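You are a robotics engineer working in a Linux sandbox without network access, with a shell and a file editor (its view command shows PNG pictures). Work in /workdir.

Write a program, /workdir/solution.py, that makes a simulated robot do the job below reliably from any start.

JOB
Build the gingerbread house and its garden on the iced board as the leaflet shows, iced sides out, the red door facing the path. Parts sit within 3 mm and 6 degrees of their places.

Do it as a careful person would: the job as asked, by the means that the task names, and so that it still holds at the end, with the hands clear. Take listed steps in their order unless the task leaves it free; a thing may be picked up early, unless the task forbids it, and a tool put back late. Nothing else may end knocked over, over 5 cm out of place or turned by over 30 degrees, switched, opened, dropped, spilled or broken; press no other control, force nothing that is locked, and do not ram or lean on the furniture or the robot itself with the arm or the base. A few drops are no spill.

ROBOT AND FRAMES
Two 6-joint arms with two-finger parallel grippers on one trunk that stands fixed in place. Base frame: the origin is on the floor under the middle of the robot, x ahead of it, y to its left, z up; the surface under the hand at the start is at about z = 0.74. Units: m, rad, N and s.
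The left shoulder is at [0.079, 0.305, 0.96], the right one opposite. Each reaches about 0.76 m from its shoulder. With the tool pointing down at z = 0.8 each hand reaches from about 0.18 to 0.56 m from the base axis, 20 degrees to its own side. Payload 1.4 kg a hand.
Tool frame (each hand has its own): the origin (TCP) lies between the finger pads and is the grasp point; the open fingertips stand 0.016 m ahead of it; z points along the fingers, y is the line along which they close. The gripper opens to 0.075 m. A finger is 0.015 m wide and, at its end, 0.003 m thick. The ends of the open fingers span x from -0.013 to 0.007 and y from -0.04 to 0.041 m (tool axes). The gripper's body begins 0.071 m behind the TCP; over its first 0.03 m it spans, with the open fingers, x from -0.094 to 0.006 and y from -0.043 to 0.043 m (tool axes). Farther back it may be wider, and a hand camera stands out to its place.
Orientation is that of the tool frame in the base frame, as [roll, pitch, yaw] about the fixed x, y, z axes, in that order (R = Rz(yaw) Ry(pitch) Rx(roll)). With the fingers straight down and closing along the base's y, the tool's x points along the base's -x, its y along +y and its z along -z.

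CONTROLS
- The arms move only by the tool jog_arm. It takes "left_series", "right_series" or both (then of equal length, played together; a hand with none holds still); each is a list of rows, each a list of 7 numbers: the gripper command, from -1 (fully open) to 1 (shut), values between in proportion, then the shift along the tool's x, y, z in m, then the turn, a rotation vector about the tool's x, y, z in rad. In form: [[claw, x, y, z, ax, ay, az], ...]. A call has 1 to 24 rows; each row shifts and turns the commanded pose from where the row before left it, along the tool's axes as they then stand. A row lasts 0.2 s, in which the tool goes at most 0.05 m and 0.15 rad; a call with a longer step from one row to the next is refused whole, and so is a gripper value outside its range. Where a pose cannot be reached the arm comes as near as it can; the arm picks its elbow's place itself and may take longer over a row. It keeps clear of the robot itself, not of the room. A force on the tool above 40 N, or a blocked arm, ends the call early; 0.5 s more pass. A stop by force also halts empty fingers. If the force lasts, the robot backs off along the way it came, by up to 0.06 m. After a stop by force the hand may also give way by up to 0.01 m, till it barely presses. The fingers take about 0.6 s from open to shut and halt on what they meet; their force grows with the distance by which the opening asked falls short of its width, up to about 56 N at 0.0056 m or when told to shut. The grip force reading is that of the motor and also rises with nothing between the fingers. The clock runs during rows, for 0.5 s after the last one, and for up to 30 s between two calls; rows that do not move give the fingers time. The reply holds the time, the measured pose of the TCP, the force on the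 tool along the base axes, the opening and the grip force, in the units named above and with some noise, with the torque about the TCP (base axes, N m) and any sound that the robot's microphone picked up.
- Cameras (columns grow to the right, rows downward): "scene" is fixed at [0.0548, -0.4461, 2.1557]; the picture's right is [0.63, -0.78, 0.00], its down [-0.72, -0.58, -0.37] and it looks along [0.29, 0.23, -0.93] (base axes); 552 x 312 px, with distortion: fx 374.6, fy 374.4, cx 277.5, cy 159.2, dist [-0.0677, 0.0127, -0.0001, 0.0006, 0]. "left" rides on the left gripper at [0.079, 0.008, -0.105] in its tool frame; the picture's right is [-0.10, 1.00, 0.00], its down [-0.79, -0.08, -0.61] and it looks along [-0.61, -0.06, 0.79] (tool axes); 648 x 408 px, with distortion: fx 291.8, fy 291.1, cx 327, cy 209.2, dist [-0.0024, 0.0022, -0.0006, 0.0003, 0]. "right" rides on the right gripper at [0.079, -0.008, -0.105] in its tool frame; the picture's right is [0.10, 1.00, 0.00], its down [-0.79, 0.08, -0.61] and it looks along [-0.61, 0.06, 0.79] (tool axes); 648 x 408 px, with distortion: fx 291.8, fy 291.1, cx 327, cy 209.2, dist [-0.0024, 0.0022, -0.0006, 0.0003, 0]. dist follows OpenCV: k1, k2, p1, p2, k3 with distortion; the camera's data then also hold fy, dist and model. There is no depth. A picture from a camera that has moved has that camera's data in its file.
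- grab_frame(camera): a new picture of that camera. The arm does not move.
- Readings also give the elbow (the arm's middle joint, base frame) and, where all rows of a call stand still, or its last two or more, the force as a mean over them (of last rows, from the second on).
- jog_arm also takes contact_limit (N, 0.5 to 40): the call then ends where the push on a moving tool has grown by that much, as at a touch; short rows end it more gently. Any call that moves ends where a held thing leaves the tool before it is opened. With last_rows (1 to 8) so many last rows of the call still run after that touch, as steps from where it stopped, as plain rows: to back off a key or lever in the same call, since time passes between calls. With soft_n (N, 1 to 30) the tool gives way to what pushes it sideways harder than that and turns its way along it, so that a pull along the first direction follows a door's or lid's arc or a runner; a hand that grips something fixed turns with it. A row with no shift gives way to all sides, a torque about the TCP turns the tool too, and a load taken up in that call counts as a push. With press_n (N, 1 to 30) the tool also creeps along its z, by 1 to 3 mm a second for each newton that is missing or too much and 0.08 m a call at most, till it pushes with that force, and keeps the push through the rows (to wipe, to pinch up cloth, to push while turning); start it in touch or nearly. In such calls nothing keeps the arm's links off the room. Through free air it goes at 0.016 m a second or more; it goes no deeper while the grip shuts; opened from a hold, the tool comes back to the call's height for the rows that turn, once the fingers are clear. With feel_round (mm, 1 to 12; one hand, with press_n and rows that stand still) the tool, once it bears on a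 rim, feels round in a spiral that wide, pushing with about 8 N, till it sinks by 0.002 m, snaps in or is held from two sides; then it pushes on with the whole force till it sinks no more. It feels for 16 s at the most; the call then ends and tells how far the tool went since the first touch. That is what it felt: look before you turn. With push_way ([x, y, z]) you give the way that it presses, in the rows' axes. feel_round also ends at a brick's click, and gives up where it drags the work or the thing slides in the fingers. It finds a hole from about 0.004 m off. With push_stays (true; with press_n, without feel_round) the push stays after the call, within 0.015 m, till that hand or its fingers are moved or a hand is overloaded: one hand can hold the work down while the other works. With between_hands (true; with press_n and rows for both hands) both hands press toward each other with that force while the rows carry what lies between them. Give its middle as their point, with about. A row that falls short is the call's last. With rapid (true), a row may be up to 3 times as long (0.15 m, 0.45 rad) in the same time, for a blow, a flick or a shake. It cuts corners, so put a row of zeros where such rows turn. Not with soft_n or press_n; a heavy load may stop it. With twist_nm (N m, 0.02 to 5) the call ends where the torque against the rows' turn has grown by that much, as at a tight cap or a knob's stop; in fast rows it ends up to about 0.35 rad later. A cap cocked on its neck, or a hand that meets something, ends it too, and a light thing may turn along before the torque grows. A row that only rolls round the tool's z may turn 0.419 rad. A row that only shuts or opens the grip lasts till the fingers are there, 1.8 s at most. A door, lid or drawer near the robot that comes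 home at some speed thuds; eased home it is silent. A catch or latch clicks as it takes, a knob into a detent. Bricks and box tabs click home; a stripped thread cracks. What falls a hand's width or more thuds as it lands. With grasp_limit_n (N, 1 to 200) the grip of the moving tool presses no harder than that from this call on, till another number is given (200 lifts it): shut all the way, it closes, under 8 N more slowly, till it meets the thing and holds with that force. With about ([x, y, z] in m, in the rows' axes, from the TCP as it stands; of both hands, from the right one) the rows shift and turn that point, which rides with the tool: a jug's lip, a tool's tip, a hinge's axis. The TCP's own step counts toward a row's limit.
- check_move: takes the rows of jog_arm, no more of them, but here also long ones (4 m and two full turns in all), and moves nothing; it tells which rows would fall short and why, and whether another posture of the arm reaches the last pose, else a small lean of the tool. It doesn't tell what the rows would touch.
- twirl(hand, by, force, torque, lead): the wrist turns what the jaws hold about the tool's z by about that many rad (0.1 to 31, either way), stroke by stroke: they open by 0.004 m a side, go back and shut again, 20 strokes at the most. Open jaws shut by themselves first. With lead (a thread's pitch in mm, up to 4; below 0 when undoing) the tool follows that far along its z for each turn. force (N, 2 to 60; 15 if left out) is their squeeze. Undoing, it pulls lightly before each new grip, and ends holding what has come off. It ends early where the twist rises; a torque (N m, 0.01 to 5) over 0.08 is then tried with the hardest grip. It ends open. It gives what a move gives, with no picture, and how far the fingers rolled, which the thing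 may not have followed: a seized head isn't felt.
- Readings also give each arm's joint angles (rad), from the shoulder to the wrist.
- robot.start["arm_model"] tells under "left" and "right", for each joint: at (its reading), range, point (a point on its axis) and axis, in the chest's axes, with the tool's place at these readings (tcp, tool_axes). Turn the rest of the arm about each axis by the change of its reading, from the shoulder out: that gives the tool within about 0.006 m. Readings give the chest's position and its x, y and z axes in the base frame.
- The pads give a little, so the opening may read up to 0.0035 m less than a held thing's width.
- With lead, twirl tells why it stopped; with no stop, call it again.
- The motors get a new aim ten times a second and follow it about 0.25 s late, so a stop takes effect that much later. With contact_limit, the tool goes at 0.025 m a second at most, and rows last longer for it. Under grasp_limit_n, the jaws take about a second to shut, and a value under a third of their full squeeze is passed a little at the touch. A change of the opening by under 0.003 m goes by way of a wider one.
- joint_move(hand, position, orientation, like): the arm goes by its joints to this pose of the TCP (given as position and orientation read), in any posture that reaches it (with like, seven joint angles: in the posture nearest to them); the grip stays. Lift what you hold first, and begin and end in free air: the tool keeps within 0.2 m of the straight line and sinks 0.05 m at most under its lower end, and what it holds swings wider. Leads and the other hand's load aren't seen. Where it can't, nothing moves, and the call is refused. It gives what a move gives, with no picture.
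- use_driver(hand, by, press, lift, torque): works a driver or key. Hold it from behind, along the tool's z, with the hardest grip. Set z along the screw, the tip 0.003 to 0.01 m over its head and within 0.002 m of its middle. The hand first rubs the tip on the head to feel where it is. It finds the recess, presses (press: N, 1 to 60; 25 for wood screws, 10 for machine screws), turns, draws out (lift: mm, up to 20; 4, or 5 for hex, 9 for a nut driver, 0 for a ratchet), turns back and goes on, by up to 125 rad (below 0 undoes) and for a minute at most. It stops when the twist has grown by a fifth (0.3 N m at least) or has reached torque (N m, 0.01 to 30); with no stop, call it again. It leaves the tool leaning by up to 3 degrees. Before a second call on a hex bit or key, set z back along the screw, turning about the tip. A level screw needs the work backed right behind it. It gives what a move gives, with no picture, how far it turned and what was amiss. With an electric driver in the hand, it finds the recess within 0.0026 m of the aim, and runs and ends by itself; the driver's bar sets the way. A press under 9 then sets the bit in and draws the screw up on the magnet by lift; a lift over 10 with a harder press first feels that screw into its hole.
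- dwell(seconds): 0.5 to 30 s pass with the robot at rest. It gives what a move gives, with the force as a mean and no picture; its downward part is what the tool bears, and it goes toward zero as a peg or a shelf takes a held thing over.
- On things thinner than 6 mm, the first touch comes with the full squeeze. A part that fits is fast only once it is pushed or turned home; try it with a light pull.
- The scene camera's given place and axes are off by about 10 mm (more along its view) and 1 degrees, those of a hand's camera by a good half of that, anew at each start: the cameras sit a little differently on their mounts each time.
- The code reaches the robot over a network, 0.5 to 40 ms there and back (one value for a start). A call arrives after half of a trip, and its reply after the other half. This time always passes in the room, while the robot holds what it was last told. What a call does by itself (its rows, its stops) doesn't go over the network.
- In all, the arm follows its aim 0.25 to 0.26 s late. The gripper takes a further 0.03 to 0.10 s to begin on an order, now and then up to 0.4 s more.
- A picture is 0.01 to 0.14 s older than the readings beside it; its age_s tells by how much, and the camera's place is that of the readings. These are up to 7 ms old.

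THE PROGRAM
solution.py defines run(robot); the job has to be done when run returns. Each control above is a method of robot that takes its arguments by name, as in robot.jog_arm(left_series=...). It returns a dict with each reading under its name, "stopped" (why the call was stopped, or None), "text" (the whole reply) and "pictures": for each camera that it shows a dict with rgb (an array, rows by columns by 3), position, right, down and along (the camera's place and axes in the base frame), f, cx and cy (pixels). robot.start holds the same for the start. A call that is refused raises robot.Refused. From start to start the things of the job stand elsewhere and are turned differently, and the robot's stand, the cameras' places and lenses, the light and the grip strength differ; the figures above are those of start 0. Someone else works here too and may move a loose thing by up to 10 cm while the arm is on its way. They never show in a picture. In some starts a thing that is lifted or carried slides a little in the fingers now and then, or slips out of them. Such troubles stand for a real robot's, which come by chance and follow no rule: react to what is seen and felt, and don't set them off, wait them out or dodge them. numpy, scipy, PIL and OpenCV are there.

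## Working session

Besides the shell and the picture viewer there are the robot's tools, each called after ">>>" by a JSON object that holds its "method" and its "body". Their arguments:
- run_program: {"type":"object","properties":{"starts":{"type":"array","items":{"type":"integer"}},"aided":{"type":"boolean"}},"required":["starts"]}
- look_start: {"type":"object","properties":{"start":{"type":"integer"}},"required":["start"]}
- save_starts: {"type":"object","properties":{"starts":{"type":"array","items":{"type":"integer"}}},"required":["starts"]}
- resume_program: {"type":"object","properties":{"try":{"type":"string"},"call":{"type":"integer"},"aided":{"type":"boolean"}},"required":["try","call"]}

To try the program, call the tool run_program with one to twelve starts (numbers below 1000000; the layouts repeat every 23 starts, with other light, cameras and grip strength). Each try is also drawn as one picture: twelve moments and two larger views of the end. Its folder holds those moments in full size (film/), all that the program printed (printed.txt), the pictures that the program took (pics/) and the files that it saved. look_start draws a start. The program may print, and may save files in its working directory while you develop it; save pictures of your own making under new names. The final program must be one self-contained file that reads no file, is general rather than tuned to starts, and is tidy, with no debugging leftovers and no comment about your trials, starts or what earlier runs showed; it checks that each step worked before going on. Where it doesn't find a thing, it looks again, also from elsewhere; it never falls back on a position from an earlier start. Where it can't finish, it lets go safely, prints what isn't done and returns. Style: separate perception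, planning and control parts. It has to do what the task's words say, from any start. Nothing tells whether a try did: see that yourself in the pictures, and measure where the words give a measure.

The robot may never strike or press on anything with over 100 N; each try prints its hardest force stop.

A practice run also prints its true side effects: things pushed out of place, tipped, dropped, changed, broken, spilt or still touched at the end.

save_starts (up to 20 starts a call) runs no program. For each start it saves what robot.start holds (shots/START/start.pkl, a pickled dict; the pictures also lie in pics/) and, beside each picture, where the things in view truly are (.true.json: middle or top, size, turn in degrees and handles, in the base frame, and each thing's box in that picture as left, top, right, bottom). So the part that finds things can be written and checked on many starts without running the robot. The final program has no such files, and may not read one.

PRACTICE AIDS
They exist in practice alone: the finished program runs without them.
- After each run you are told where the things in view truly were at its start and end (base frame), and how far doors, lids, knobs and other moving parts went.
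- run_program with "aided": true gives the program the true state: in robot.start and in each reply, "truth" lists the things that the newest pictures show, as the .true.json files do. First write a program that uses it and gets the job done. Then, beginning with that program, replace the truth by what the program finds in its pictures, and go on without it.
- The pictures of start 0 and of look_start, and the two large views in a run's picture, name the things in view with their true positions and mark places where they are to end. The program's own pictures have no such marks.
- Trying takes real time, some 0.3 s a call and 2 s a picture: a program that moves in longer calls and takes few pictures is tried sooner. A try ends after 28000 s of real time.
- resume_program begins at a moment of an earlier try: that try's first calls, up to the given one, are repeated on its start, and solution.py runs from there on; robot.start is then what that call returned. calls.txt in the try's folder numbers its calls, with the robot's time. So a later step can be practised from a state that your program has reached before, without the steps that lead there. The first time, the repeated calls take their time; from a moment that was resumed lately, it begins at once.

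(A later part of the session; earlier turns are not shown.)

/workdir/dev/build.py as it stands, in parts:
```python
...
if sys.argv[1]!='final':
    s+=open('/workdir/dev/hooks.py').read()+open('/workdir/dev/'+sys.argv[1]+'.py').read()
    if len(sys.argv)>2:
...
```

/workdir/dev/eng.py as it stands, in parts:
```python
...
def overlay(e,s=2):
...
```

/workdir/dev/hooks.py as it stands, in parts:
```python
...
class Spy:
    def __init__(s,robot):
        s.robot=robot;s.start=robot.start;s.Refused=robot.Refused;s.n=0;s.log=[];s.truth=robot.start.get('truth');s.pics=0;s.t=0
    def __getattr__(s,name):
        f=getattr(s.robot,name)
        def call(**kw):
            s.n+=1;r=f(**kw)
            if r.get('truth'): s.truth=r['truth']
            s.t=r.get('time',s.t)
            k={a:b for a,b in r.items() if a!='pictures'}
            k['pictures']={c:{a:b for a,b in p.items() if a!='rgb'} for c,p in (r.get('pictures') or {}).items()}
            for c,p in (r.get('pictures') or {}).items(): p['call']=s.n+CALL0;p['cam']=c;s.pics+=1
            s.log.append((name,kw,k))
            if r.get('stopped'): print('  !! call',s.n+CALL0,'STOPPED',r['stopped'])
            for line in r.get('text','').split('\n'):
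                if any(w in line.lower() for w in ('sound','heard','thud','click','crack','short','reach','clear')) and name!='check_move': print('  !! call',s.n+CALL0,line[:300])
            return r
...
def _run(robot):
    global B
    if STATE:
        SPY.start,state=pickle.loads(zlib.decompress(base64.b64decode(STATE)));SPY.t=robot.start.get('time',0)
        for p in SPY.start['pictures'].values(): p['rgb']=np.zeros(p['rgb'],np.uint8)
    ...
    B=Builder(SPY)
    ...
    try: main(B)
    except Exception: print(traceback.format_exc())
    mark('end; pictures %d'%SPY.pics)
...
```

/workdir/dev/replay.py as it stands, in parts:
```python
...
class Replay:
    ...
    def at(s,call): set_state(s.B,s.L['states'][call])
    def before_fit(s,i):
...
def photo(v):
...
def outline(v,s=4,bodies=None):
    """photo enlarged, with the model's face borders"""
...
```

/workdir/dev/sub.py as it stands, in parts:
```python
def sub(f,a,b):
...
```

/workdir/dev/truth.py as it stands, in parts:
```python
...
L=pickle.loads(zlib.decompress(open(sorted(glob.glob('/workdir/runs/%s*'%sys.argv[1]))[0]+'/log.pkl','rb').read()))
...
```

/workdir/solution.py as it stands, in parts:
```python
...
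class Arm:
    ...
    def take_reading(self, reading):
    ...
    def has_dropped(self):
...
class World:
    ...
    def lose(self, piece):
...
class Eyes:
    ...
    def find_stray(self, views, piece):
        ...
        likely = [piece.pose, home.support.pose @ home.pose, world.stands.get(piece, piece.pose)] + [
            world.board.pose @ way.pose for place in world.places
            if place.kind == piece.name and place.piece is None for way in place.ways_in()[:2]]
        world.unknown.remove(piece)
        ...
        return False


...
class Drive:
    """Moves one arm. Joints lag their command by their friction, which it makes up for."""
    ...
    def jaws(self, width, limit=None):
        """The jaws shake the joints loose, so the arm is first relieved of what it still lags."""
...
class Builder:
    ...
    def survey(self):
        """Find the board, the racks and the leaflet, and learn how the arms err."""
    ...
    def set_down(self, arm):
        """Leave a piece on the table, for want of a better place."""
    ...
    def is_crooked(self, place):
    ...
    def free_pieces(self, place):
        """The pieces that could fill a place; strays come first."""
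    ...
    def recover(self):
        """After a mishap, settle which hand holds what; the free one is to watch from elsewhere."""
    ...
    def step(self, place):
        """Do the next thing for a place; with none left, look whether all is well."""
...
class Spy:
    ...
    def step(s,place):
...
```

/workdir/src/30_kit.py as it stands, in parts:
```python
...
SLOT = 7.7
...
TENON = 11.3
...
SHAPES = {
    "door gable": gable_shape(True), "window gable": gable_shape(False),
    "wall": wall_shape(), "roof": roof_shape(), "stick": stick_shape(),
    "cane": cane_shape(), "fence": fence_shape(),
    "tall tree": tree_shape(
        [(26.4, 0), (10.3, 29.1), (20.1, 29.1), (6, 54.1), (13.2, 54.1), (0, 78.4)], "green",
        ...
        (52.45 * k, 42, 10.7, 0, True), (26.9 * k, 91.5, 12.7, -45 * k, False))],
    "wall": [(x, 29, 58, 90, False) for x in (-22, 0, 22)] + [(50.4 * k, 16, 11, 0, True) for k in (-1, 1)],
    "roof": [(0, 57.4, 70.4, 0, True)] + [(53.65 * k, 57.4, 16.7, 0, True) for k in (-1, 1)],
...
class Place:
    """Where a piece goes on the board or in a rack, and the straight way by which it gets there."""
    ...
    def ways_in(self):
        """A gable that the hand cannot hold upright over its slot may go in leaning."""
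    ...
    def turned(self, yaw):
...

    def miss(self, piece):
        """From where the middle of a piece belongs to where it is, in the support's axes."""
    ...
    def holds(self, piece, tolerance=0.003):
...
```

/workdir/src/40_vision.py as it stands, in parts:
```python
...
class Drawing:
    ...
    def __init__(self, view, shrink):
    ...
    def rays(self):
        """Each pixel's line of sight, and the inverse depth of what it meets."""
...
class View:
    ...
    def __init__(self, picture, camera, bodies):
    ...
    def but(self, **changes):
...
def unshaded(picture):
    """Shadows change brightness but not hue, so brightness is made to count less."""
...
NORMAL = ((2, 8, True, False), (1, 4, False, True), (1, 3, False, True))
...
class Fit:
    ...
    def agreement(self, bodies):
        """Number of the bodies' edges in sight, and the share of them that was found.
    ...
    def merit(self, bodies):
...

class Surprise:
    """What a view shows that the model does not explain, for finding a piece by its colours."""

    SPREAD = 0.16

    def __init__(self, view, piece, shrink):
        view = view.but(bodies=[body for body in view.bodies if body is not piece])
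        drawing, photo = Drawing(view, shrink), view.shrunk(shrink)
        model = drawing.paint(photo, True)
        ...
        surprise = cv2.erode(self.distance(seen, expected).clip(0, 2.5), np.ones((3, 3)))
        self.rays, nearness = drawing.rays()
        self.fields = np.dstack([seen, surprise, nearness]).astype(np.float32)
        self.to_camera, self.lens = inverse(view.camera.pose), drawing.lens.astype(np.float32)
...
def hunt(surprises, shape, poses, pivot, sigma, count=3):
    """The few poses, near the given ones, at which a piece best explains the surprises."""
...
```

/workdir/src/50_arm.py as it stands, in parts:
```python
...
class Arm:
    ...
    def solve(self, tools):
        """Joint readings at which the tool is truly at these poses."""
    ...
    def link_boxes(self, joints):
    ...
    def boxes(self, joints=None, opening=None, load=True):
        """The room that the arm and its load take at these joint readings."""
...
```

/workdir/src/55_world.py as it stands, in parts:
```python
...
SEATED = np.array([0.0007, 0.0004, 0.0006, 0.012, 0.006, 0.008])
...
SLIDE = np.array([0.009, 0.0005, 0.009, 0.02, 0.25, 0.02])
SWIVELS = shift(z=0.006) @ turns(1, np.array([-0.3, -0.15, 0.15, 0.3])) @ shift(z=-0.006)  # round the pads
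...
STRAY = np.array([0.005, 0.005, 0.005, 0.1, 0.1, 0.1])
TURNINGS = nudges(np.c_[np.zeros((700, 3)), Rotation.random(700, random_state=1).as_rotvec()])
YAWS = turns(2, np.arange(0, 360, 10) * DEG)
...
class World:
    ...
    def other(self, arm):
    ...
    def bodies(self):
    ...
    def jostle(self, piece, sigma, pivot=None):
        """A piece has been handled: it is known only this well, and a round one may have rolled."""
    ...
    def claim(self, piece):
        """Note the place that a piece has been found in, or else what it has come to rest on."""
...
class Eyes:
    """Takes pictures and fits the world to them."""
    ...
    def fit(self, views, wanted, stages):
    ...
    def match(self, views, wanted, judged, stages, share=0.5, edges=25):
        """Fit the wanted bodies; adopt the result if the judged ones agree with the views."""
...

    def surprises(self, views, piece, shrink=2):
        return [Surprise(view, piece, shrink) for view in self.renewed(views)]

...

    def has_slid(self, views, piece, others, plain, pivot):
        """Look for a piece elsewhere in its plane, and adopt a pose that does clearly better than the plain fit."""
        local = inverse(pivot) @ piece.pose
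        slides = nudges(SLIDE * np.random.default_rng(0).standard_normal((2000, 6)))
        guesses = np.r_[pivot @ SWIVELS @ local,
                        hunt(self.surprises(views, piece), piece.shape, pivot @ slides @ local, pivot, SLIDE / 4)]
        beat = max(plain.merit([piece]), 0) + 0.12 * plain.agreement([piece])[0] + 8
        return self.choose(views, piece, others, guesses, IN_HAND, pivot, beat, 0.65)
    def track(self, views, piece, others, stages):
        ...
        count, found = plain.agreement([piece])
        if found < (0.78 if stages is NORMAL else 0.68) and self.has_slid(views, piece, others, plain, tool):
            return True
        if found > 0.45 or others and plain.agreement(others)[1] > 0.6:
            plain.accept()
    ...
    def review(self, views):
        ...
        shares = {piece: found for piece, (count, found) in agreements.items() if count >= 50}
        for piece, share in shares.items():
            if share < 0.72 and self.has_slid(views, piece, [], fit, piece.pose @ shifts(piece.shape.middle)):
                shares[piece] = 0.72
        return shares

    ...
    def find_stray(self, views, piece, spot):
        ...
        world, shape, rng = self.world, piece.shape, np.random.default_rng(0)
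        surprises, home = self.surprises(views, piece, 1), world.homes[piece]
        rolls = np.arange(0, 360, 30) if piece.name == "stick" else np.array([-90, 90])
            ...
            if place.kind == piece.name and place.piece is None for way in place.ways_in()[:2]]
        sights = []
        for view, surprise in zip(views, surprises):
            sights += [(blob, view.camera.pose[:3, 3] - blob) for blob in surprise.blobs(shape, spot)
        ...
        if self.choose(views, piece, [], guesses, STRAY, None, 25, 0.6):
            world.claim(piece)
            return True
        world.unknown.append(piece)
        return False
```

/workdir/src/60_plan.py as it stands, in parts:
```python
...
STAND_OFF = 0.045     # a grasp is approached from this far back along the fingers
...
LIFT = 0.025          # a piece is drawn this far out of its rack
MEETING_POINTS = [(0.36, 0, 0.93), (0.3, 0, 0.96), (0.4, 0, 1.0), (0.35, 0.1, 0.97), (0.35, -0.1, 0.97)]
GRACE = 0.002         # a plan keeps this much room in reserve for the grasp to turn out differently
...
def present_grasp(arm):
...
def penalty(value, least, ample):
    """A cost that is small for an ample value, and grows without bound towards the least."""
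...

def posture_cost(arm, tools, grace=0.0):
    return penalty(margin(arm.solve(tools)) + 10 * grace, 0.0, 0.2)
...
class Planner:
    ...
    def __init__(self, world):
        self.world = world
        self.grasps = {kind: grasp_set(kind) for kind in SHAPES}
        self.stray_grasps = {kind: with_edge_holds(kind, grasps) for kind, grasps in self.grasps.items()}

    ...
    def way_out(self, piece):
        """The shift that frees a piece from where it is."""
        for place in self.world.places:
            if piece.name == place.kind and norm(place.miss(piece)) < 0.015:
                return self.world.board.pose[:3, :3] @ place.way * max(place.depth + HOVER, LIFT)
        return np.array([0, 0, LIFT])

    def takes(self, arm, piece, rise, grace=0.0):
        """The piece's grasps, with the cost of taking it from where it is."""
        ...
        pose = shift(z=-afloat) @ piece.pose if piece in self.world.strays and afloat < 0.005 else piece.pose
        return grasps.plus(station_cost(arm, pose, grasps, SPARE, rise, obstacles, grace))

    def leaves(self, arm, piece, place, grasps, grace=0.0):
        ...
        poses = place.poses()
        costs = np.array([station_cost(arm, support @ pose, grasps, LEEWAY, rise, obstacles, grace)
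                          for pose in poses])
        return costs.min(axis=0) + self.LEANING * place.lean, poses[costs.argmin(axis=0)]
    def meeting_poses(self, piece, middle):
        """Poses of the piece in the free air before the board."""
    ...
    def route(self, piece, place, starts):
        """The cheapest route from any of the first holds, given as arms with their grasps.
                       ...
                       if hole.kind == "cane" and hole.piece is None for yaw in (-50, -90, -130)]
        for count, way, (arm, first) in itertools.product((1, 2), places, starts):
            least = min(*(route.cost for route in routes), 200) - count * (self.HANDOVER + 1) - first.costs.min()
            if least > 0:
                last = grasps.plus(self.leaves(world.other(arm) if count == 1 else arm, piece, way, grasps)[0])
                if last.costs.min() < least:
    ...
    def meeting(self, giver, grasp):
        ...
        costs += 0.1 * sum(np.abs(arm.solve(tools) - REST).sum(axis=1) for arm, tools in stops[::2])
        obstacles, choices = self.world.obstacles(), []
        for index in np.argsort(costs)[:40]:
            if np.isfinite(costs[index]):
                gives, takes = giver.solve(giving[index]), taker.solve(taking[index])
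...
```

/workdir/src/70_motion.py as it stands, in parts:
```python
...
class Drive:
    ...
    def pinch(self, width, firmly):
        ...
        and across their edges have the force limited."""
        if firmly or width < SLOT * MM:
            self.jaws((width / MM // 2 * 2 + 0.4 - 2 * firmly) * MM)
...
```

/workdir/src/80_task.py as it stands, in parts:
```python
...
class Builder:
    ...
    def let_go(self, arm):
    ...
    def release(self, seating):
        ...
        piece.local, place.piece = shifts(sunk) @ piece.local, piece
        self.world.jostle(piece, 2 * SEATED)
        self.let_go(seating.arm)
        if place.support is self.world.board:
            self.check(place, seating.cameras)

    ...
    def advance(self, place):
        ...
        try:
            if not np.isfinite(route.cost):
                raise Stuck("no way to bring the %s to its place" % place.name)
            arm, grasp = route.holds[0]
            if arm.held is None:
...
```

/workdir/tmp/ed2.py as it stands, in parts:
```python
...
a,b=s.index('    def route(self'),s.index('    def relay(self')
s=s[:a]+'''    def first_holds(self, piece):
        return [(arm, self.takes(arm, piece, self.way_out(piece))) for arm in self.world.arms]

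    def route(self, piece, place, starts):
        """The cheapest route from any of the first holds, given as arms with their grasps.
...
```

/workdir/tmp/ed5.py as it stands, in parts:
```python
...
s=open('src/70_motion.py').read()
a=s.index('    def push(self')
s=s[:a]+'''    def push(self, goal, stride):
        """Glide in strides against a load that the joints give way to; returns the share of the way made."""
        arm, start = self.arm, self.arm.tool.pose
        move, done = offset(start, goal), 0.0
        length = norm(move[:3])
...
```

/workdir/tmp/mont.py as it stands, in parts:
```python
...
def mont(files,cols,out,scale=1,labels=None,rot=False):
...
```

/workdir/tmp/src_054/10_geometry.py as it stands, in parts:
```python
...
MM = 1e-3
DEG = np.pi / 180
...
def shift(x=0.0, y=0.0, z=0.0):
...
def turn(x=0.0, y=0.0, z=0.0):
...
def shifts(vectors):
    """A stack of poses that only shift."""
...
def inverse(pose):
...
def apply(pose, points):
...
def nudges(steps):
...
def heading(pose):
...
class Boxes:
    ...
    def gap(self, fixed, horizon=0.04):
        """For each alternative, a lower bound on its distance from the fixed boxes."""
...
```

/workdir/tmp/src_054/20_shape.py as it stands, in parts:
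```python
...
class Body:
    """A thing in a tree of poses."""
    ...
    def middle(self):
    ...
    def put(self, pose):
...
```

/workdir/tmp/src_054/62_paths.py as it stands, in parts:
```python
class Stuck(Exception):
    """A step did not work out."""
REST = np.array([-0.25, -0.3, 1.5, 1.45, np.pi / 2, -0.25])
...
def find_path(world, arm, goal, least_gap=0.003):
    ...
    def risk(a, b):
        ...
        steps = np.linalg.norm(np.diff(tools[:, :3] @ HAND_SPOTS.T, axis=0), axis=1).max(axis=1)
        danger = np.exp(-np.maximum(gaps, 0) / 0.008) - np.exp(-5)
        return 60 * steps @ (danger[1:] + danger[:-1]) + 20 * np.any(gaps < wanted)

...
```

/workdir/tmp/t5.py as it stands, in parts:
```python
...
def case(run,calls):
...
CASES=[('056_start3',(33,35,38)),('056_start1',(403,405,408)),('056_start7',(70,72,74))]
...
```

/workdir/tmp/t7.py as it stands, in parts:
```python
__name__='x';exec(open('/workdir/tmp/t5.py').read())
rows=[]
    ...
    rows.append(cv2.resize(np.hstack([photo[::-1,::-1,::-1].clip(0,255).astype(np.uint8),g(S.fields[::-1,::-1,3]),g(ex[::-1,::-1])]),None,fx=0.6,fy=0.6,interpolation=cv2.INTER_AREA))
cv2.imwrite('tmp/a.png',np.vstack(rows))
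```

```bash
cd /workdir && cat > tmp/u4.py <<'E'
exec(open('/workdir/dev/replay.py').read())
import re
PTS=[(0.36, 0, 0.93), (0.3, 0, 0.96), (0.4, 0, 1.0), (0.35, 0.1, 0.97), (0.35, -0.1, 0.97),(0.3,0,0.87),(0.35,0,0.88),(0.3,0,0.91),(0.33,0.1,0.89),(0.33,-0.1,0.89),(0.25,0,0.9)]
def best(P,giver,grasp,middle):
    self=P;piece, taker = giver.held, self.world.other(giver)
    poses = self.meeting_poses(piece, middle)
    giving, taking = poses @ inverse(piece.local), poses @ grasp.poses
    back = shift(z=-STAND_OFF)
    stops = [(giver, giving), (giver, giving @ back), (taker, taking), (taker, taking @ back)]
    costs = sum(posture_cost(arm, tools) for arm, tools in stops)
    costs += 0.1 * sum(np.abs(arm.solve(tools) - REST).sum(axis=1) for arm, tools in stops[::2])
    obstacles, choices = self.world.obstacles(), [np.inf]
    for index in np.argsort(costs)[:25]:
        if np.isfinite(costs[index]):
            gives, takes = giver.solve(giving[index]), taker.solve(taking[index])
            room = min(arm.boxes(arm.solve(tools[index])).gap(obstacles) for arm, tools in stops)
            apart = min(giver.link_boxes(gives).gap(taker.boxes(takes)), taker.link_boxes(takes).gap(giver.boxes(gives)))
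            choices.append(costs[index] + penalty(min(room, apart), 0.015, 0.03))
    return min(choices)
rows=[]
for run in ('053_start69','053_start73','053_start80','053_start85'):
    R=Replay(run);W=R.W;B=R.B;prev=None
    for c in sorted(R.L['states']):
        S=R.L['states'][c]
        held=[a[2] for a in S['arms']]
        if prev and any(h is not None for h in held) and prev[1]==held[::-1]:
            R.at(c);t=next(a for a in W.arms if a.held);g=present_grasp(t)[0];z=t.held.middle[2];R.at(prev[0]);giver=next(a for a in W.arms if a.held)
            rows.append([best(B.planner,giver,g,m) for m in PTS]);print(giver.held.name[:6].ljust(6),'%.2f'%z,np.round(rows[-1],1),flush=True)
        prev=(c,held)
E
timeout 500 python3 tmp/u4.py
```

```text
window 0.97 [1.5 1.5 1.8 2.1 1.4 1.7 1.6 1.6 2.3 1.4 2. ]
window 0.99 [2.2 2.1 1.9 2.  3.  3.4 2.6 2.7 2.2 inf inf]
door g 1.00 [2.2 2.4 1.9 1.9 5.6 8.5 4.9 2.8 2.6 inf inf]
door g 0.97 [1.4 1.6 1.3 1.2 1.5 1.7 1.5 1.6 1.3 1.8 2. ]
wall   0.96 [1.3 1.2 1.3 1.1 1.8 1.4 1.4 1.3 1.2 2.2 1.4]
window 1.00 [ 2.5  3.3  1.9  2.3  2.5  inf  3.9  inf 97.9  2.2  inf]
window 0.96 [2.4 3.1 1.9 1.7 2.9 3.4 4.9 3.3 2.2 inf 6.7]
door g 0.96 [1.3 1.3 1.3 1.5 1.2 1.5 1.5 1.4 1.4 1.5 1.4]
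wall   0.97 [1.6 1.7 1.3 1.2 2.1 1.9 1.9 1.8 1.4 9.9 1.8]
window 1.00 [1.2 1.1 1.1 1.2 1.2 1.3 1.2 1.2 1.3 1.3 1.3]
door g 0.97 [1.5 1.5 1.5 1.3 1.6 2.4 1.6 1.6 1.5 1.9 inf]
door g 0.99 [2.5 3.1 1.8 4.8 2.5 inf 4.1 inf 3.6 5.2 inf]
roof   1.00 [1.3 1.2 1.2 1.2 1.3 1.3 1.4 1.3 1.3 1.3 1.3]
tall t 0.97 [1.4 1.6 1.3 1.2 1.6 1.8 1.8 1.5 1.3 2.8 1.7]
tall t 0.97 [1.4 1.6 1.3 1.2 1.6 1.8 1.8 1.5 1.4 2.  1.7]
tall t 0.97 [1.4 1.6 1.3 1.2 1.6 1.8 1.8 1.5 1.3 2.9 1.6]
tall t 0.97 [1.4 1.6 1.3 1.3 1.6 1.8 1.8 1.5 1.4 2.  1.7]
window 0.96 [1.5 1.5 1.3 1.2 1.9 2.  1.6 1.5 1.4 2.1 1.5]
door g 0.97 [3.4 2.6 4.9 2.4 2.7 2.8 3.5 2.6 2.4 3.2 2.6]
door g 1.00 [1.6 1.8 1.4 1.5 1.6 2.5 1.9 2.4 1.7 2.1 1.9]
wall   1.01 [  2.3   7.6   2.    2.1   4.5   inf 868.4   inf   3.4   inf   5.1]
wall   0.97 [1.5 1.4 1.3 1.3 1.5 1.6 1.6 1.5 1.6 1.8 1.5]
wall   1.00 [2.6 2.1 1.8 5.5 2.1 2.7 2.6 2.4 inf 2.3 4.6]
wall   1.00 [1.4 1.3 1.2 1.5 1.3 1.5 1.4 1.3 1.5 1.5 1.4]
roof   0.96 [1.3 1.2 1.3 1.1 1.7 1.4 1.4 1.3 1.2 2.1 1.5]
cane   0.97 [1.9 2.6 1.7 1.5 2.3 2.2 2.1 1.9 1.9 2.5 2.1]
cane   1.00 [1.3 1.4 1.2 1.2 1.3 1.7 1.5 1.6 1.5 1.6 1.6]
tall t 1.00 [1.2 1.1 1.1 1.1 1.2 1.3 1.3 1.2 1.3 1.3 1.2]
tall t 1.00 [1.3 1.3 1.2 1.2 1.4 1.5 1.5 1.4 1.5 1.6 1.4]
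```

```bash
cd /workdir && cat dev/sub.py && sed -n 300,332p src/40_vision.py
```

```text
def sub(f,a,b):
    import glob
    f=glob.glob('/workdir/src/%s*'%f)[0] if f[0].isdigit() else f
    s=open(f).read();assert s.count(a)==1,(f,a[:60],s.count(a));open(f,'w').write(s.replace(a,b))
        self.covariance[np.ix_(rows, rows)] += root @ root.T

    def loosen_together(self, steps):
        """Add the uncertainty that all these things have made their steps at once."""
        rows, step = self.rows(steps), np.concatenate(list(steps.values()))
        self.covariance[np.ix_(rows, rows)] += np.outer(step, step)

    def predict(self, thing, sources, gain, noise):
        """The thing's error becomes gain times its sources' errors, plus noise."""
        rows, origin = self.slots[thing], self.rows(sources)
        self.covariance[rows] = gain @ self.covariance[origin]
        self.covariance[:, rows] = self.covariance[:, origin] @ gain.T
        self.covariance[np.ix_(rows, rows)] += noise

    def update(self, things, step, covariance):
        """Some things were measured; all that is tied to them follows."""
        before = self.about(things)
        gain = np.linalg.solve(before, self.covariance[self.rows(things)]).T
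        after = self.covariance - gain @ (before - covariance) @ gain.T
        self.covariance = (after + after.T) / 2
        for thing, rows in self.slots.items():
            thing.move(gain[rows] @ step)


def best_guess(merit, jacobian, centre, covariance, reach):
    """Among draws from the prior, the nudge that puts most edges on their like."""
    rng = np.random.default_rng(0)
    root = np.linalg.cholesky(covariance)
    root = root @ np.linalg.svd(jacobian @ root, full_matrices=False)[2][:7].T
    soft = cv2.GaussianBlur(cv2.dilate(merit.astype(np.float32), np.ones((1, 3))), (9, 1), 1.6)
    soft = np.pad(soft - 0.7 * soft.mean(axis=1, keepdims=True), ((0, 0), (1, 1)))
    rows = np.arange(len(merit))[:, None]
    best = np.zeros(root.shape[1])
```

```bash
cd /workdir && cat > tmp/ed10.py <<'E'
exec(open('dev/sub.py').read())
sub('60','MEETING_POINTS = [(0.36, 0, 0.93), (0.3, 0, 0.96), (0.4, 0, 1.0), (0.35, 0.1, 0.97), (0.35, -0.1, 0.97)]',
'''MEETING_POINTS = [(0.35, 0, 0.88), (0.3, 0, 0.9), (0.33, 0.1, 0.89), (0.33, -0.1, 0.89), (0.36, 0, 0.93),
                  (0.3, 0, 0.96), (0.4, 0, 1.0), (0.35, 0.1, 0.96), (0.35, -0.1, 0.96)]''')
sub('60','''def posture_cost(arm, tools, grace=0.0):''','''def height_cost(poses):
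    """Brittle things are best carried low."""
    return 15 * np.maximum(poses[..., 2, 3] - 0.89, 0)


def posture_cost(arm, tools, grace=0.0):''')
sub('60','''        obstacles, choices = self.world.obstacles(), []
        for index in np.argsort(costs)[:40]:
''','''        costs += height_cost(poses @ shifts(piece.shape.middle))
        cheapest = np.argsort(costs.reshape(len(MEETING_POINTS), -1), axis=1)[:, :10]
        obstacles, choices = self.world.obstacles(), []
        for index in (cheapest.T + len(TURNINGS) * np.arange(len(MEETING_POINTS))).ravel():
''')
sub('62','''        danger = np.exp(-np.maximum(gaps, 0) / 0.008) - np.exp(-5)
        return 60 * steps @ (danger[1:] + danger[:-1]) + 20 * np.any(gaps < wanted)''','''        danger = 60 * (np.exp(-np.maximum(gaps, 0) / 0.008) - np.exp(-5))
        if arm.held:
            danger += 0.4 * height_cost(tools)
        return steps @ (danger[1:] + danger[:-1]) + 20 * np.any(gaps < wanted)''')
sub('60','itertools.product((1, 2), places, starts)','itertools.product((1, 2, 3), places, starts)')
sub('60','world.other(arm) if count == 1 else arm','world.other(arm) if count % 2 else arm')
sub('60','''        self.world = world
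        self.grasps =''','''        self.world = world
        self.daring = 0.0  # by this much a plan may go nearer to things, where there is no other
        self.grasps =''')
sub('60','SPARE, rise, obstacles, grace))','SPARE, rise, obstacles, grace + self.daring))')
sub('60','LEEWAY, rise, obstacles, grace)\n','LEEWAY, rise, obstacles, grace + self.daring)\n')
sub('80','''            if not np.isfinite(route.cost):
                raise Stuck("no way to bring''','''            if not np.isfinite(route.cost):
                self.planner.daring = min(self.planner.daring + GRACE / 2, 1.5 * GRACE)
                raise Stuck("no way to bring''')
sub('80','''        self.world.jostle(piece, 2 * SEATED)
        self.let_go(seating.arm)
''','''        self.world.jostle(piece, 2 * SEATED)
        self.planner.daring = 0.0
        self.let_go(seating.arm)
''')
# edges in the search
sub('40','''class Surprise:
    """What a view shows that the model does not explain, for finding a piece by its colours."""
''','''def stray_edges(photo, model):
    """How thickly each part of the photo is covered by edges that the model does not have."""
    def busy(picture):
        picture = unshaded(cv2.GaussianBlur(picture, (0, 0), 0.8))
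        return np.sqrt(sum(np.sum(cv2.Sobel(picture, cv2.CV_32F, dx, 1 - dx, scale=0.125) ** 2, axis=2)
                           for dx in (0, 1)))

    excess = np.clip((busy(photo) - 1.5 * cv2.dilate(busy(model), np.ones((5, 5)))) / 5 - 0.8, 0, 2.5)
    return cv2.erode(cv2.dilate(excess, np.ones((7, 7))), np.ones((9, 9)))


class Surprise:
    """What a view shows that the model does not explain, for finding a piece by its colours."""
''')
sub('40','''    def __init__(self, view, piece, shrink):
        view = view.but(bodies=[body for body in view.bodies if body is not piece])
        drawing, photo''','''    def __init__(self, view, piece, closely):
        view, shrink = view.but(bodies=[body for body in view.bodies if body is not piece]), 1 if closely else 2
        drawing, photo''')
sub('40','''        self.rays, nearness = drawing.rays()
        self.fields''','''        if closely:
            printed = np.array([body.name == "leaflet" for body in view.bodies] + [False])
            surprise = np.maximum(surprise, stray_edges(photo, model))
            surprise[printed[drawing.bodies[drawing.faces[::2, ::2]]]] = 0
        self.rays, nearness = drawing.rays()
        self.fields''')
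sub('55','''    def surprises(self, views, piece, shrink=2):
        return [Surprise(view, piece, shrink) for''','''    def surprises(self, views, piece, closely=False):
        return [Surprise(view, piece, closely) for''')
sub('55','self.surprises(views, piece, 1)','self.surprises(views, piece, True)')
# spans
sub('30','''    "wall": [(x, 29, 58, 90, False) for x in (-22, 0, 22)] + [(50.4 * k, 16, 11, 0, True) for k in (-1, 1)],''','''    "wall": [(x, 29, 58, 90, False) for x in (-27, -14, 0, 14, 27)],''')
sub('70','''        if firmly or width < SLOT * MM:''','''        if firmly or width < 0.014:''')
E
python3 tmp/ed10.py && python3 tmp/u2.py && sed -i "s/^CASES=.*/CASES=[('056_start3',(33,35,38)),('056_start1',(403,405,408)),('056_start7',(70,72,74)),('055_start108',(416,418,420)),('048_start35',(805,807,809)),('048_start49',(389,391,393))]/" tmp/t5.py && timeout 550 python3 tmp/t5.py 2>&1 | tail -20
```

```text
as is leave 0.2959305064303607 6 route 15.345392126962416
all firsts 0 inf
posture ok 250
upright leave 0.27488039789661134 17 route 11.394660225540338
056_start3 35 cane FOUND err [ 2. -0. -2.] tilt 90/90 181/0.91 None 11s
056_start1 405 small tree FOUND err [-1. -4.  1.] tilt 1/0 221/0.96 garden rack 11s
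056_start7 72 small tree FOUND err [ 1. -2.  3.] tilt 69/67 225/0.97 garden rack 11s
055_start108 418 cane FOUND err [11.  4.  2.] tilt 81/101 128/0.87 board 10s
048_start35 807 cane no 9s
048_start35 809 cane no 18s
048_start49 391 stick FOUND err [ 1. -1.  0.] tilt 33/90 280/0.95 None 13s
```

```bash
cd /workdir && cat > tmp/u5.py <<'E'
__name__='x';exec(open('/workdir/tmp/t5.py').read())
ims=[]
for c in CASES[3:5]:
    R,piece=case(*c)
    for call in c[1][:2]:
        i=next(k for k,f in enumerate(R.L['fits']) if f['views'][0][0]==call)
        pose=piece.pose if piece else None
        V,wanted,st=R.before_fit(i);R.B.eyes.match(V,wanted,wanted,st)
        if piece: piece.put(pose)
        v=V[0].but(bodies=R.W.bodies()+([piece] if piece else []))
        ims.append(outline(v,2) if piece else cv2.resize(photo(v),None,fx=2,fy=2))
mont(ims,2,'tmp/a.png',0.7)
E
python3 tmp/u5.py; python3 dev/truth.py 048_start35 cane 805 809 | cut -c1-250
```

```text
055_start108 418 cane FOUND err [11.  4.  2.] tilt 81/101 128/0.87 board 10s
048_start35 807 cane no 10s
048_start35 809 cane no 17s
805 grab right  [([440.0, -73.0, 792.0], 134.0, 5), ([504.0, -437.0, 784.0], -100.0, 2)] 
806 jog_  r [335 -81 930] w74.6 f0.0 [([440.0, -73.0, 792.0], 134.0, 5), ([504.0, -437.0, 784.0], -100.0, 2)] 
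807 grab right  [([440.0, -73.0, 792.0], 134.0, 5), ([504.0, -437.0, 784.0], -100.0, 2)] 
808 jog_  r [ 429 -149  924] w74.6 f0.1 [([440.0, -73.0, 792.0], 134.0, 5), ([504.0, -437.0, 784.0], -100.0, 2)] 
809 grab right  [([440.0, -73.0, 792.0], 134.0, 5), ([504.0, -437.0, 784.0], -100.0, 2)] 
```

View /workdir/tmp/a.png

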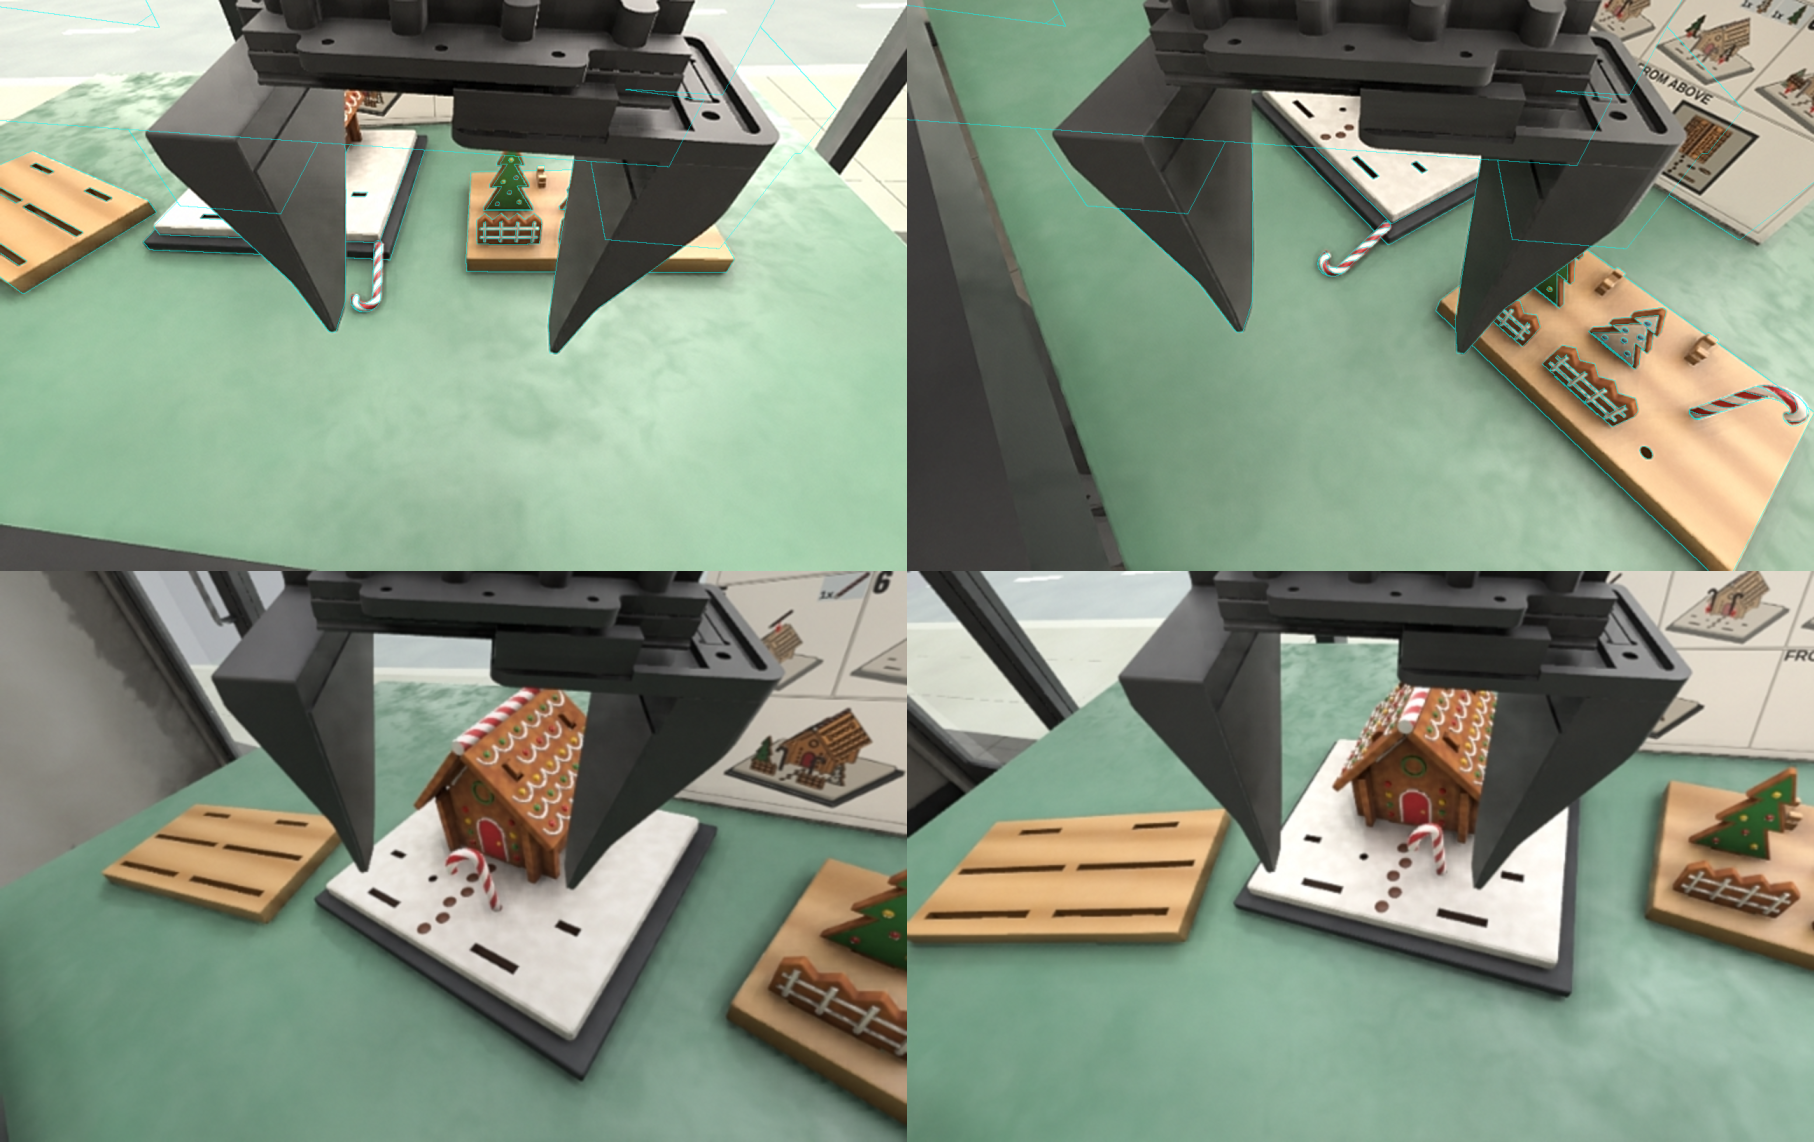

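```bash
cd /workdir && cat > tmp/ed11.py <<'E'
exec(open('dev/sub.py').read())
sub('55','''        sights = []
''','''        if piece.name == "cane":
            guesses += list(hunt(surprises, shape, np.concatenate([pose @ YAWS for pose in guesses]), None, STRAY / 4))
        sights = []
''')
sub('55','''            world.claim(piece)
            return True
''','''            world.jostle(piece, STRAY / 2)
            world.claim(piece)
            return True
''')
sub('55','''    def has_slid(self, views, piece, others, plain, pivot):
        """Look for a piece elsewhere in its plane, and adopt a pose that does clearly better than the plain fit."""
        local = inverse(pivot) @ piece.pose
        slides = nudges(SLIDE * np.random.default_rng(0).standard_normal((2000, 6)))
        guesses = np.r_[pivot @ SWIVELS @ local,
                        hunt(self.surprises(views, piece), piece.shape, pivot @ slides @ local, pivot, SLIDE / 4)]
''','''    def has_slid(self, views, piece, others, plain, pivot, likely):
        """Look for a piece elsewhere in its plane, and adopt a pose that does clearly better than the plain fit."""
        slides = nudges(SLIDE * np.random.default_rng(0).standard_normal((2000, 6)))
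        slid = pivot @ slides @ inverse(pivot) @ piece.pose
        guesses = np.r_[likely, hunt(self.surprises(views, piece), piece.shape, slid, pivot, SLIDE / 4)]
''')
sub('55','''        if found < (0.78 if stages is NORMAL else 0.68) and self.has_slid(views, piece, others, plain, tool):
            return True''','''        if found < (0.78 if stages is NORMAL else 0.68) and self.has_slid(
                views, piece, others, plain, tool, tool @ SWIVELS @ piece.local):
            return True''')
sub('55','''        for piece, share in shares.items():
            if share < 0.72 and self.has_slid(views, piece, [], fit, piece.pose @ shifts(piece.shape.middle)):
                shares[piece] = 0.72
        return shares''','''        for place in self.world.places:
            piece = place.piece
            if shares.get(piece, 1) < 0.75 and self.has_slid(
                    views, piece, [], fit, piece.pose @ shifts(piece.shape.middle), place.mishaps()):
                shares[piece] = 0.75
        return shares''')
sub('30','''    def miss(self, piece):''','''    def mishaps(self):
        """Poses of a piece here, in the base frame: true, or with one end of its foot caught on the rim."""
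        half = np.ptp(SHAPES[self.kind].corners[:, 0]) / MM / 2
        rocked = [at(k * half, 0) @ turn(y=k * np.arctan2(TENON, 1.6 * half)) @ at(-k * (half + aside), 0)
                  for k in (-1, 1) for aside in (1, 5)]
        return self.support.pose @ self.pose @ np.array([np.eye(4)] + rocked)

    def miss(self, piece):''')
E
python3 tmp/ed11.py; sed -i 's/mishaps()/likely_poses()/; s/def mishaps(self)/def likely_poses(self)/' src/55_world.py src/30_kit.py
cat tmp/t2.py | head -40
cat > tmp/u6.py <<'E'
__name__='x';exec(open('/workdir/tmp/t5.py').read())
case(*CASES[4]);case(*CASES[0])
pl=Place(Body(''),'f','fence',np.eye(4))
for P in pl.likely_poses(): print(np.round(apply(P,np.array([(-30,0,0),(-18,0,-11.3),(18,0,-11.3),(30,0,0)])*MM)[:,[0,2]].ravel()*1e3,1))
E
python3 tmp/u6.py
```

```text
exec(open('/workdir/dev/replay.py').read())
for run in sys.argv[1:]:
    R=Replay(run);W=R.W;E=R.B.eyes;last=[];L=all_bodies(W)
    for i,f in enumerate(R.L['fits']):
        S=f['state']
        if f['wanted'][0]==1 and len(f['wanted'])>1 and f['stages']==NORMAL and all(a[2] is None for a in S['arms']):
            V,wanted,st=R.before_fit(i);new=[p for p in wanted[1:] if p not in last];last=wanted
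            F=Fit(W.belief,V,wanted,st);F.accept();ref={p:p.local for p in wanted[1:]}
            R.before_fit(i);sh=E.review(V)
            for p,s in sh.items():
                d=offset(ref[p],p.local)
                if s==0.72 or norm(d[:3])>0.002: print('FP',run,i,p.name,'%.2f'%F.agreement([p])[1],np.round(d*1e3,1),flush=True)
            print('N',run,i,len(sh),flush=True)
            for p in new:
                if p in sh and p.name!='stick':
                    R.before_fit(i);p.local=ref[p]@(shift(0.002,0,-0.006)@turn(y=0.28*(-1)**i) if p.name=='fence' else shift(z=-0.006))
                    s=E.review(V).get(p,-1);print('TP',run,i,p.name,'%.2f'%s,'%.1f'%(1e3*misfit(ref[p],p.local,p.shape.corners)),flush=True)
048_start35 807 cane no 10s
048_start35 809 cane no 18s
056_start3 35 cane FOUND err [ 2. -0. -2.] tilt 90/90 185/0.91 None 12s
[-30.    0.  -18.  -11.3  18.  -11.3  30.    0. ]
[-29.    0.2 -14.8  -8.   20.3   0.2  29.4  14. ]
[-25.1   1.1 -10.9  -7.1  24.2   1.1  33.3  14.9]
[-29.4  14.  -20.3   0.2  14.8  -8.   29.    0.2]
[-33.3  14.9 -24.2   1.1  10.9  -7.1  25.1   1.1]
```

```bash
cd /workdir && cat > tmp/u6.py <<'E'
__name__='x';exec(open('/workdir/tmp/t5.py').read())
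C=Eyes.choose
def ch(s,views,piece,others,guesses,sigma,pivot,beat,share):
    best=[]
    for g in guesses:
        piece.put(g);s.world.jostle(piece,sigma,pivot);F=s.fit(views,[piece],NORMAL);m=F.merit([piece])
        best.append((m,F.agreement([piece]),np.round(piece.middle*1e3),round(heading(g)/DEG),F))
    for k in np.argsort([-b[0] for b in best])[:5]: print(k,best[k][:4])
    print([b[:4] for b in best[5:8]])
    F=max(best,key=lambda b:b[0])[4];mont([overlay(e,1) for e in F.edges],2,'tmp/a.png')
    raise SystemExit
Eyes.choose=ch
case(*CASES[4])
E
python3 tmp/u6.py
```

```text
4 (np.float64(7.599999999999999), (136, np.float64(0.45588235294117646)), array([449., -88., 791.]), -89)
14 (np.float64(0.9999999999999993), (40, np.float64(0.425)), array([448., -70., 771.]), 161)
5 (np.float64(0.0), (0, np.float64(0.0)), array([ 453., -416.,  783.]), -99)
1 (np.float64(0.0), (0, np.float64(0.0)), array([ 453., -416.,  783.]), -99)
7 (np.float64(0.0), (0, np.float64(0.0)), array([ 460., -414.,  783.]), -59)
[(np.float64(0.0), (0, np.float64(0.0)), array([ 453., -416.,  783.]), -99), (np.float64(0.0), (0, np.float64(0.0)), array([ 457., -415.,  783.]), -79), (np.float64(0.0), (0, np.float64(0.0)), array([ 460., -414.,  783.]), -59)]
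```

```bash
cd /workdir && cat > tmp/ed12.py <<'E'
exec(open('dev/sub.py').read())
sub('55','''        if piece.name == "cane":
            guesses += list(hunt(surprises, shape, np.concatenate([pose @ YAWS for pose in guesses]), None, STRAY / 4))
''','')
sub('55','''            world.board.pose @ way.pose for place in world.places
            if place.kind == piece.name and place.piece is None for way in place.ways_in()[:2]]''','''            pose for place in world.places if place.kind == piece.name and place.piece is None
            for pose in place.likely_poses()]''')
s=open('src/30_kit.py').read();a=s.index('    def likely_poses');b=s.index('    def miss(self')
s=s[:a]+'''    def likely_poses(self):
        """How a piece may come to rest here, in the base frame: true, leaning, turned or caught on the rim."""
        poses = [way.pose for way in self.ways_in()[:2]]
        if self.kind == "cane":
            poses += [self.turned(yaw * DEG).pose for yaw in range(0, 360, 45)]
        if self.kind == "fence":
            poses += [self.pose @ at(30 * k, 0) @ turn(y=13 * k * DEG) @ at(-reach * k, 0)
                      for k in (-1, 1) for reach in (31, 35)]
        return self.support.pose @ np.array(poses)

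'''+s[b:];open('src/30_kit.py','w').write(s)
sub('55','''    def has_slid(self, views, piece, others, plain, pivot, likely):''','''    def has_slid(self, views, piece, others, plain, pivot, likely=()):''')
sub('55','''        slid = pivot @ slides @ inverse(pivot) @ piece.pose
        guesses = np.r_[likely, hunt(self.surprises(views, piece), piece.shape, slid, pivot, SLIDE / 4)]
''','''        local = inverse(pivot) @ piece.pose
        guesses = [*likely, *(pivot @ SWIVELS @ local),
                   *hunt(self.surprises(views, piece), piece.shape, pivot @ slides @ local, pivot, SLIDE / 4)]
''')
sub('55','''        if found < (0.78 if stages is NORMAL else 0.68) and self.has_slid(
                views, piece, others, plain, tool, tool @ SWIVELS @ piece.local):
            return True''','''        if found < (0.78 if stages is NORMAL else 0.68) and self.has_slid(views, piece, others, plain, tool):
            return True''')
E
python3 tmp/ed12.py; cat > tmp/u6.py <<'E'
__name__='x';exec(open('/workdir/tmp/t5.py').read())
case(*CASES[4]);case(*CASES[0])
E
python3 tmp/u6.py
cat > dev/x11.py <<'E'

LIMIT=1250
def main(B):
    W=B.world;seed=int(abs(SPY.start['left_position'][0])*1e4+abs(SPY.start['right_position'][1])*1e6);rng=np.random.default_rng(seed)
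    SPY.limit=LIMIT
    B.survey()
    kinds=['stick','cane','wall','fence','wall','tall tree','roof','cane','small tree','door gable','stick','window gable']
    kinds=list(np.roll(kinds,seed%12))
    P=Drive.play;CARRY=[False];TODO=[None]
    def drop(s):
        arm=s.arm;piece=arm.held;m=piece.middle;TODO[0]=None;grip=s.grip
        z=[0.]*6;o=max(grip-0.3,-1)
        r=SPY.jog_arm(**{arm.name+'_series':[[o]+z]*4})
        r=SPY.jog_arm(**{arm.name+'_series':[[grip]+z]})
        for a in W.arms: a.take_reading(r)
        print('\nDROP call %d %s from %s'%(SPY.n,piece.name,np.round(m,3)))
        if arm.has_dropped(): raise Stuck('a piece has slipped out of the fingers')
    def play(s,poses,grip,options):
        arm=s.arm
        if arm.held and TODO[0] is not None and not W.other(arm).held and grip==s.grip and CARRY[0] and arm.width<0.0115:
            left=TODO[0];TODO[0]-=len(poses)
            if left<len(poses):
                P(s,poses[:max(left,1)],grip,{});drop(s);return poses[max(left,1):]
        return P(s,poses,grip,options)
    Drive.play=play
    def carrying(cls,name):
        f=getattr(cls,name)
        def g(*a,**k):
            CARRY[0]=True
            try: return f(*a,**k)
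            finally: CARRY[0]=False
        setattr(cls,name,g)
    carrying(Drive,'travel')
    PW=Builder.post_watch
    def pw(s,seating,*h):
        if TODO[0] is not None: drop(s.drives[seating.arm])
        return PW(s,seating,*h)
    Builder.post_watch=pw
    S=Builder.search
    def search(s,piece):
        S(s,piece);print('FOUND call %d %s at %s ny %.2f on %s %s'%(SPY.n,piece.name,np.round(piece.middle,4),piece.pose[2,1],piece.parent and piece.parent.name,'stray' if piece in W.strays else 'seated'))
    Builder.search=search
    def crashed(n0): return any('crash' in k.get('text','') for _,_,k in SPY.log[n0:])
    def junk():
        for a in W.arms:
            if a.held:
                q=a.held;a.held=None;W.lose(q);B.drives[a].jaws(0.03)
        for q in W.pieces:
            if q in W.unknown: W.unknown.remove(q);q.put(shift(3,0,0));q.name='junk'
            if q in W.strays: W.strays.discard(q);q.name='junk'
    for kind in kinds:
        place=next((p for p in W.places if p.kind==kind and p.piece is None),None)
        if place is None or not B.free_pieces(place): continue
        n0,mishaps,drops=SPY.n,0,0;TODO[0]=int(rng.integers(0,50));target=place
        while target.piece is None or B.is_crooked(target):
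            try:
                if drops and kind in('wall','roof','stick') and B.held() and (B.planner.route(B.held(),place,[(a,present_grasp(a)) for a in W.arms if a.held]).holds[1:]==[]): break
                B.step(target)
            except Stuck as m:
                print('Trying again: %s.'%m);mishaps+=1;drops+='slipped' in str(m)
                with contextlib.suppress(Stuck): B.recover()
                if mishaps>4 or crashed(n0): break
        ok=target.piece is not None or bool(B.held()) and mishaps<=4 and not crashed(n0)
        print('RESULT %s %s calls %d mishaps %d'%(kind,'CRASH' if crashed(n0) else 'ok' if ok else 'FAILED',SPY.n-n0,mishaps));TODO[0]=None
        if ok and B.held():
            for _ in range(4):
                with contextlib.suppress(Stuck):
                    if B.held():
                        a=next(a for a in W.arms if a.held);q=a.held;B.set_down(a);q.name='junk'
        if not ok or B.held(): junk()
VERBOSE=0
KEEP=('Error',)
E
python3 - <<'E'
exec(open('/workdir/dev/sub.py').read())
sub('/workdir/dev/hooks.py',"            s.n+=1;r=f(**kw)\n","            if time.time()-T0>s.limit: raise SystemError('time cap')\n            s.n+=1;r=f(**kw)\n")
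sub('/workdir/dev/hooks.py',"s.pics=0;s.t=0\n","s.pics=0;s.t=0;s.limit=2700\n")
sub('/workdir/dev/hooks.py',"    except Exception: print(traceback.format_exc())","    except SystemError: print('cap')\n    except Exception: print(traceback.format_exc())")
E
python3 dev/build.py x11; python3 -c "import ast;ast.parse(open('/workdir/solution.py').read())"
```

```text
048_start35 807 cane FOUND err [-1.  4. -2.] tilt 5/5 130/0.82 board 15s
056_start3 35 cane FOUND err [ 2. -0. -2.] tilt 90/90 185/0.91 None 12s
3363 lines
```

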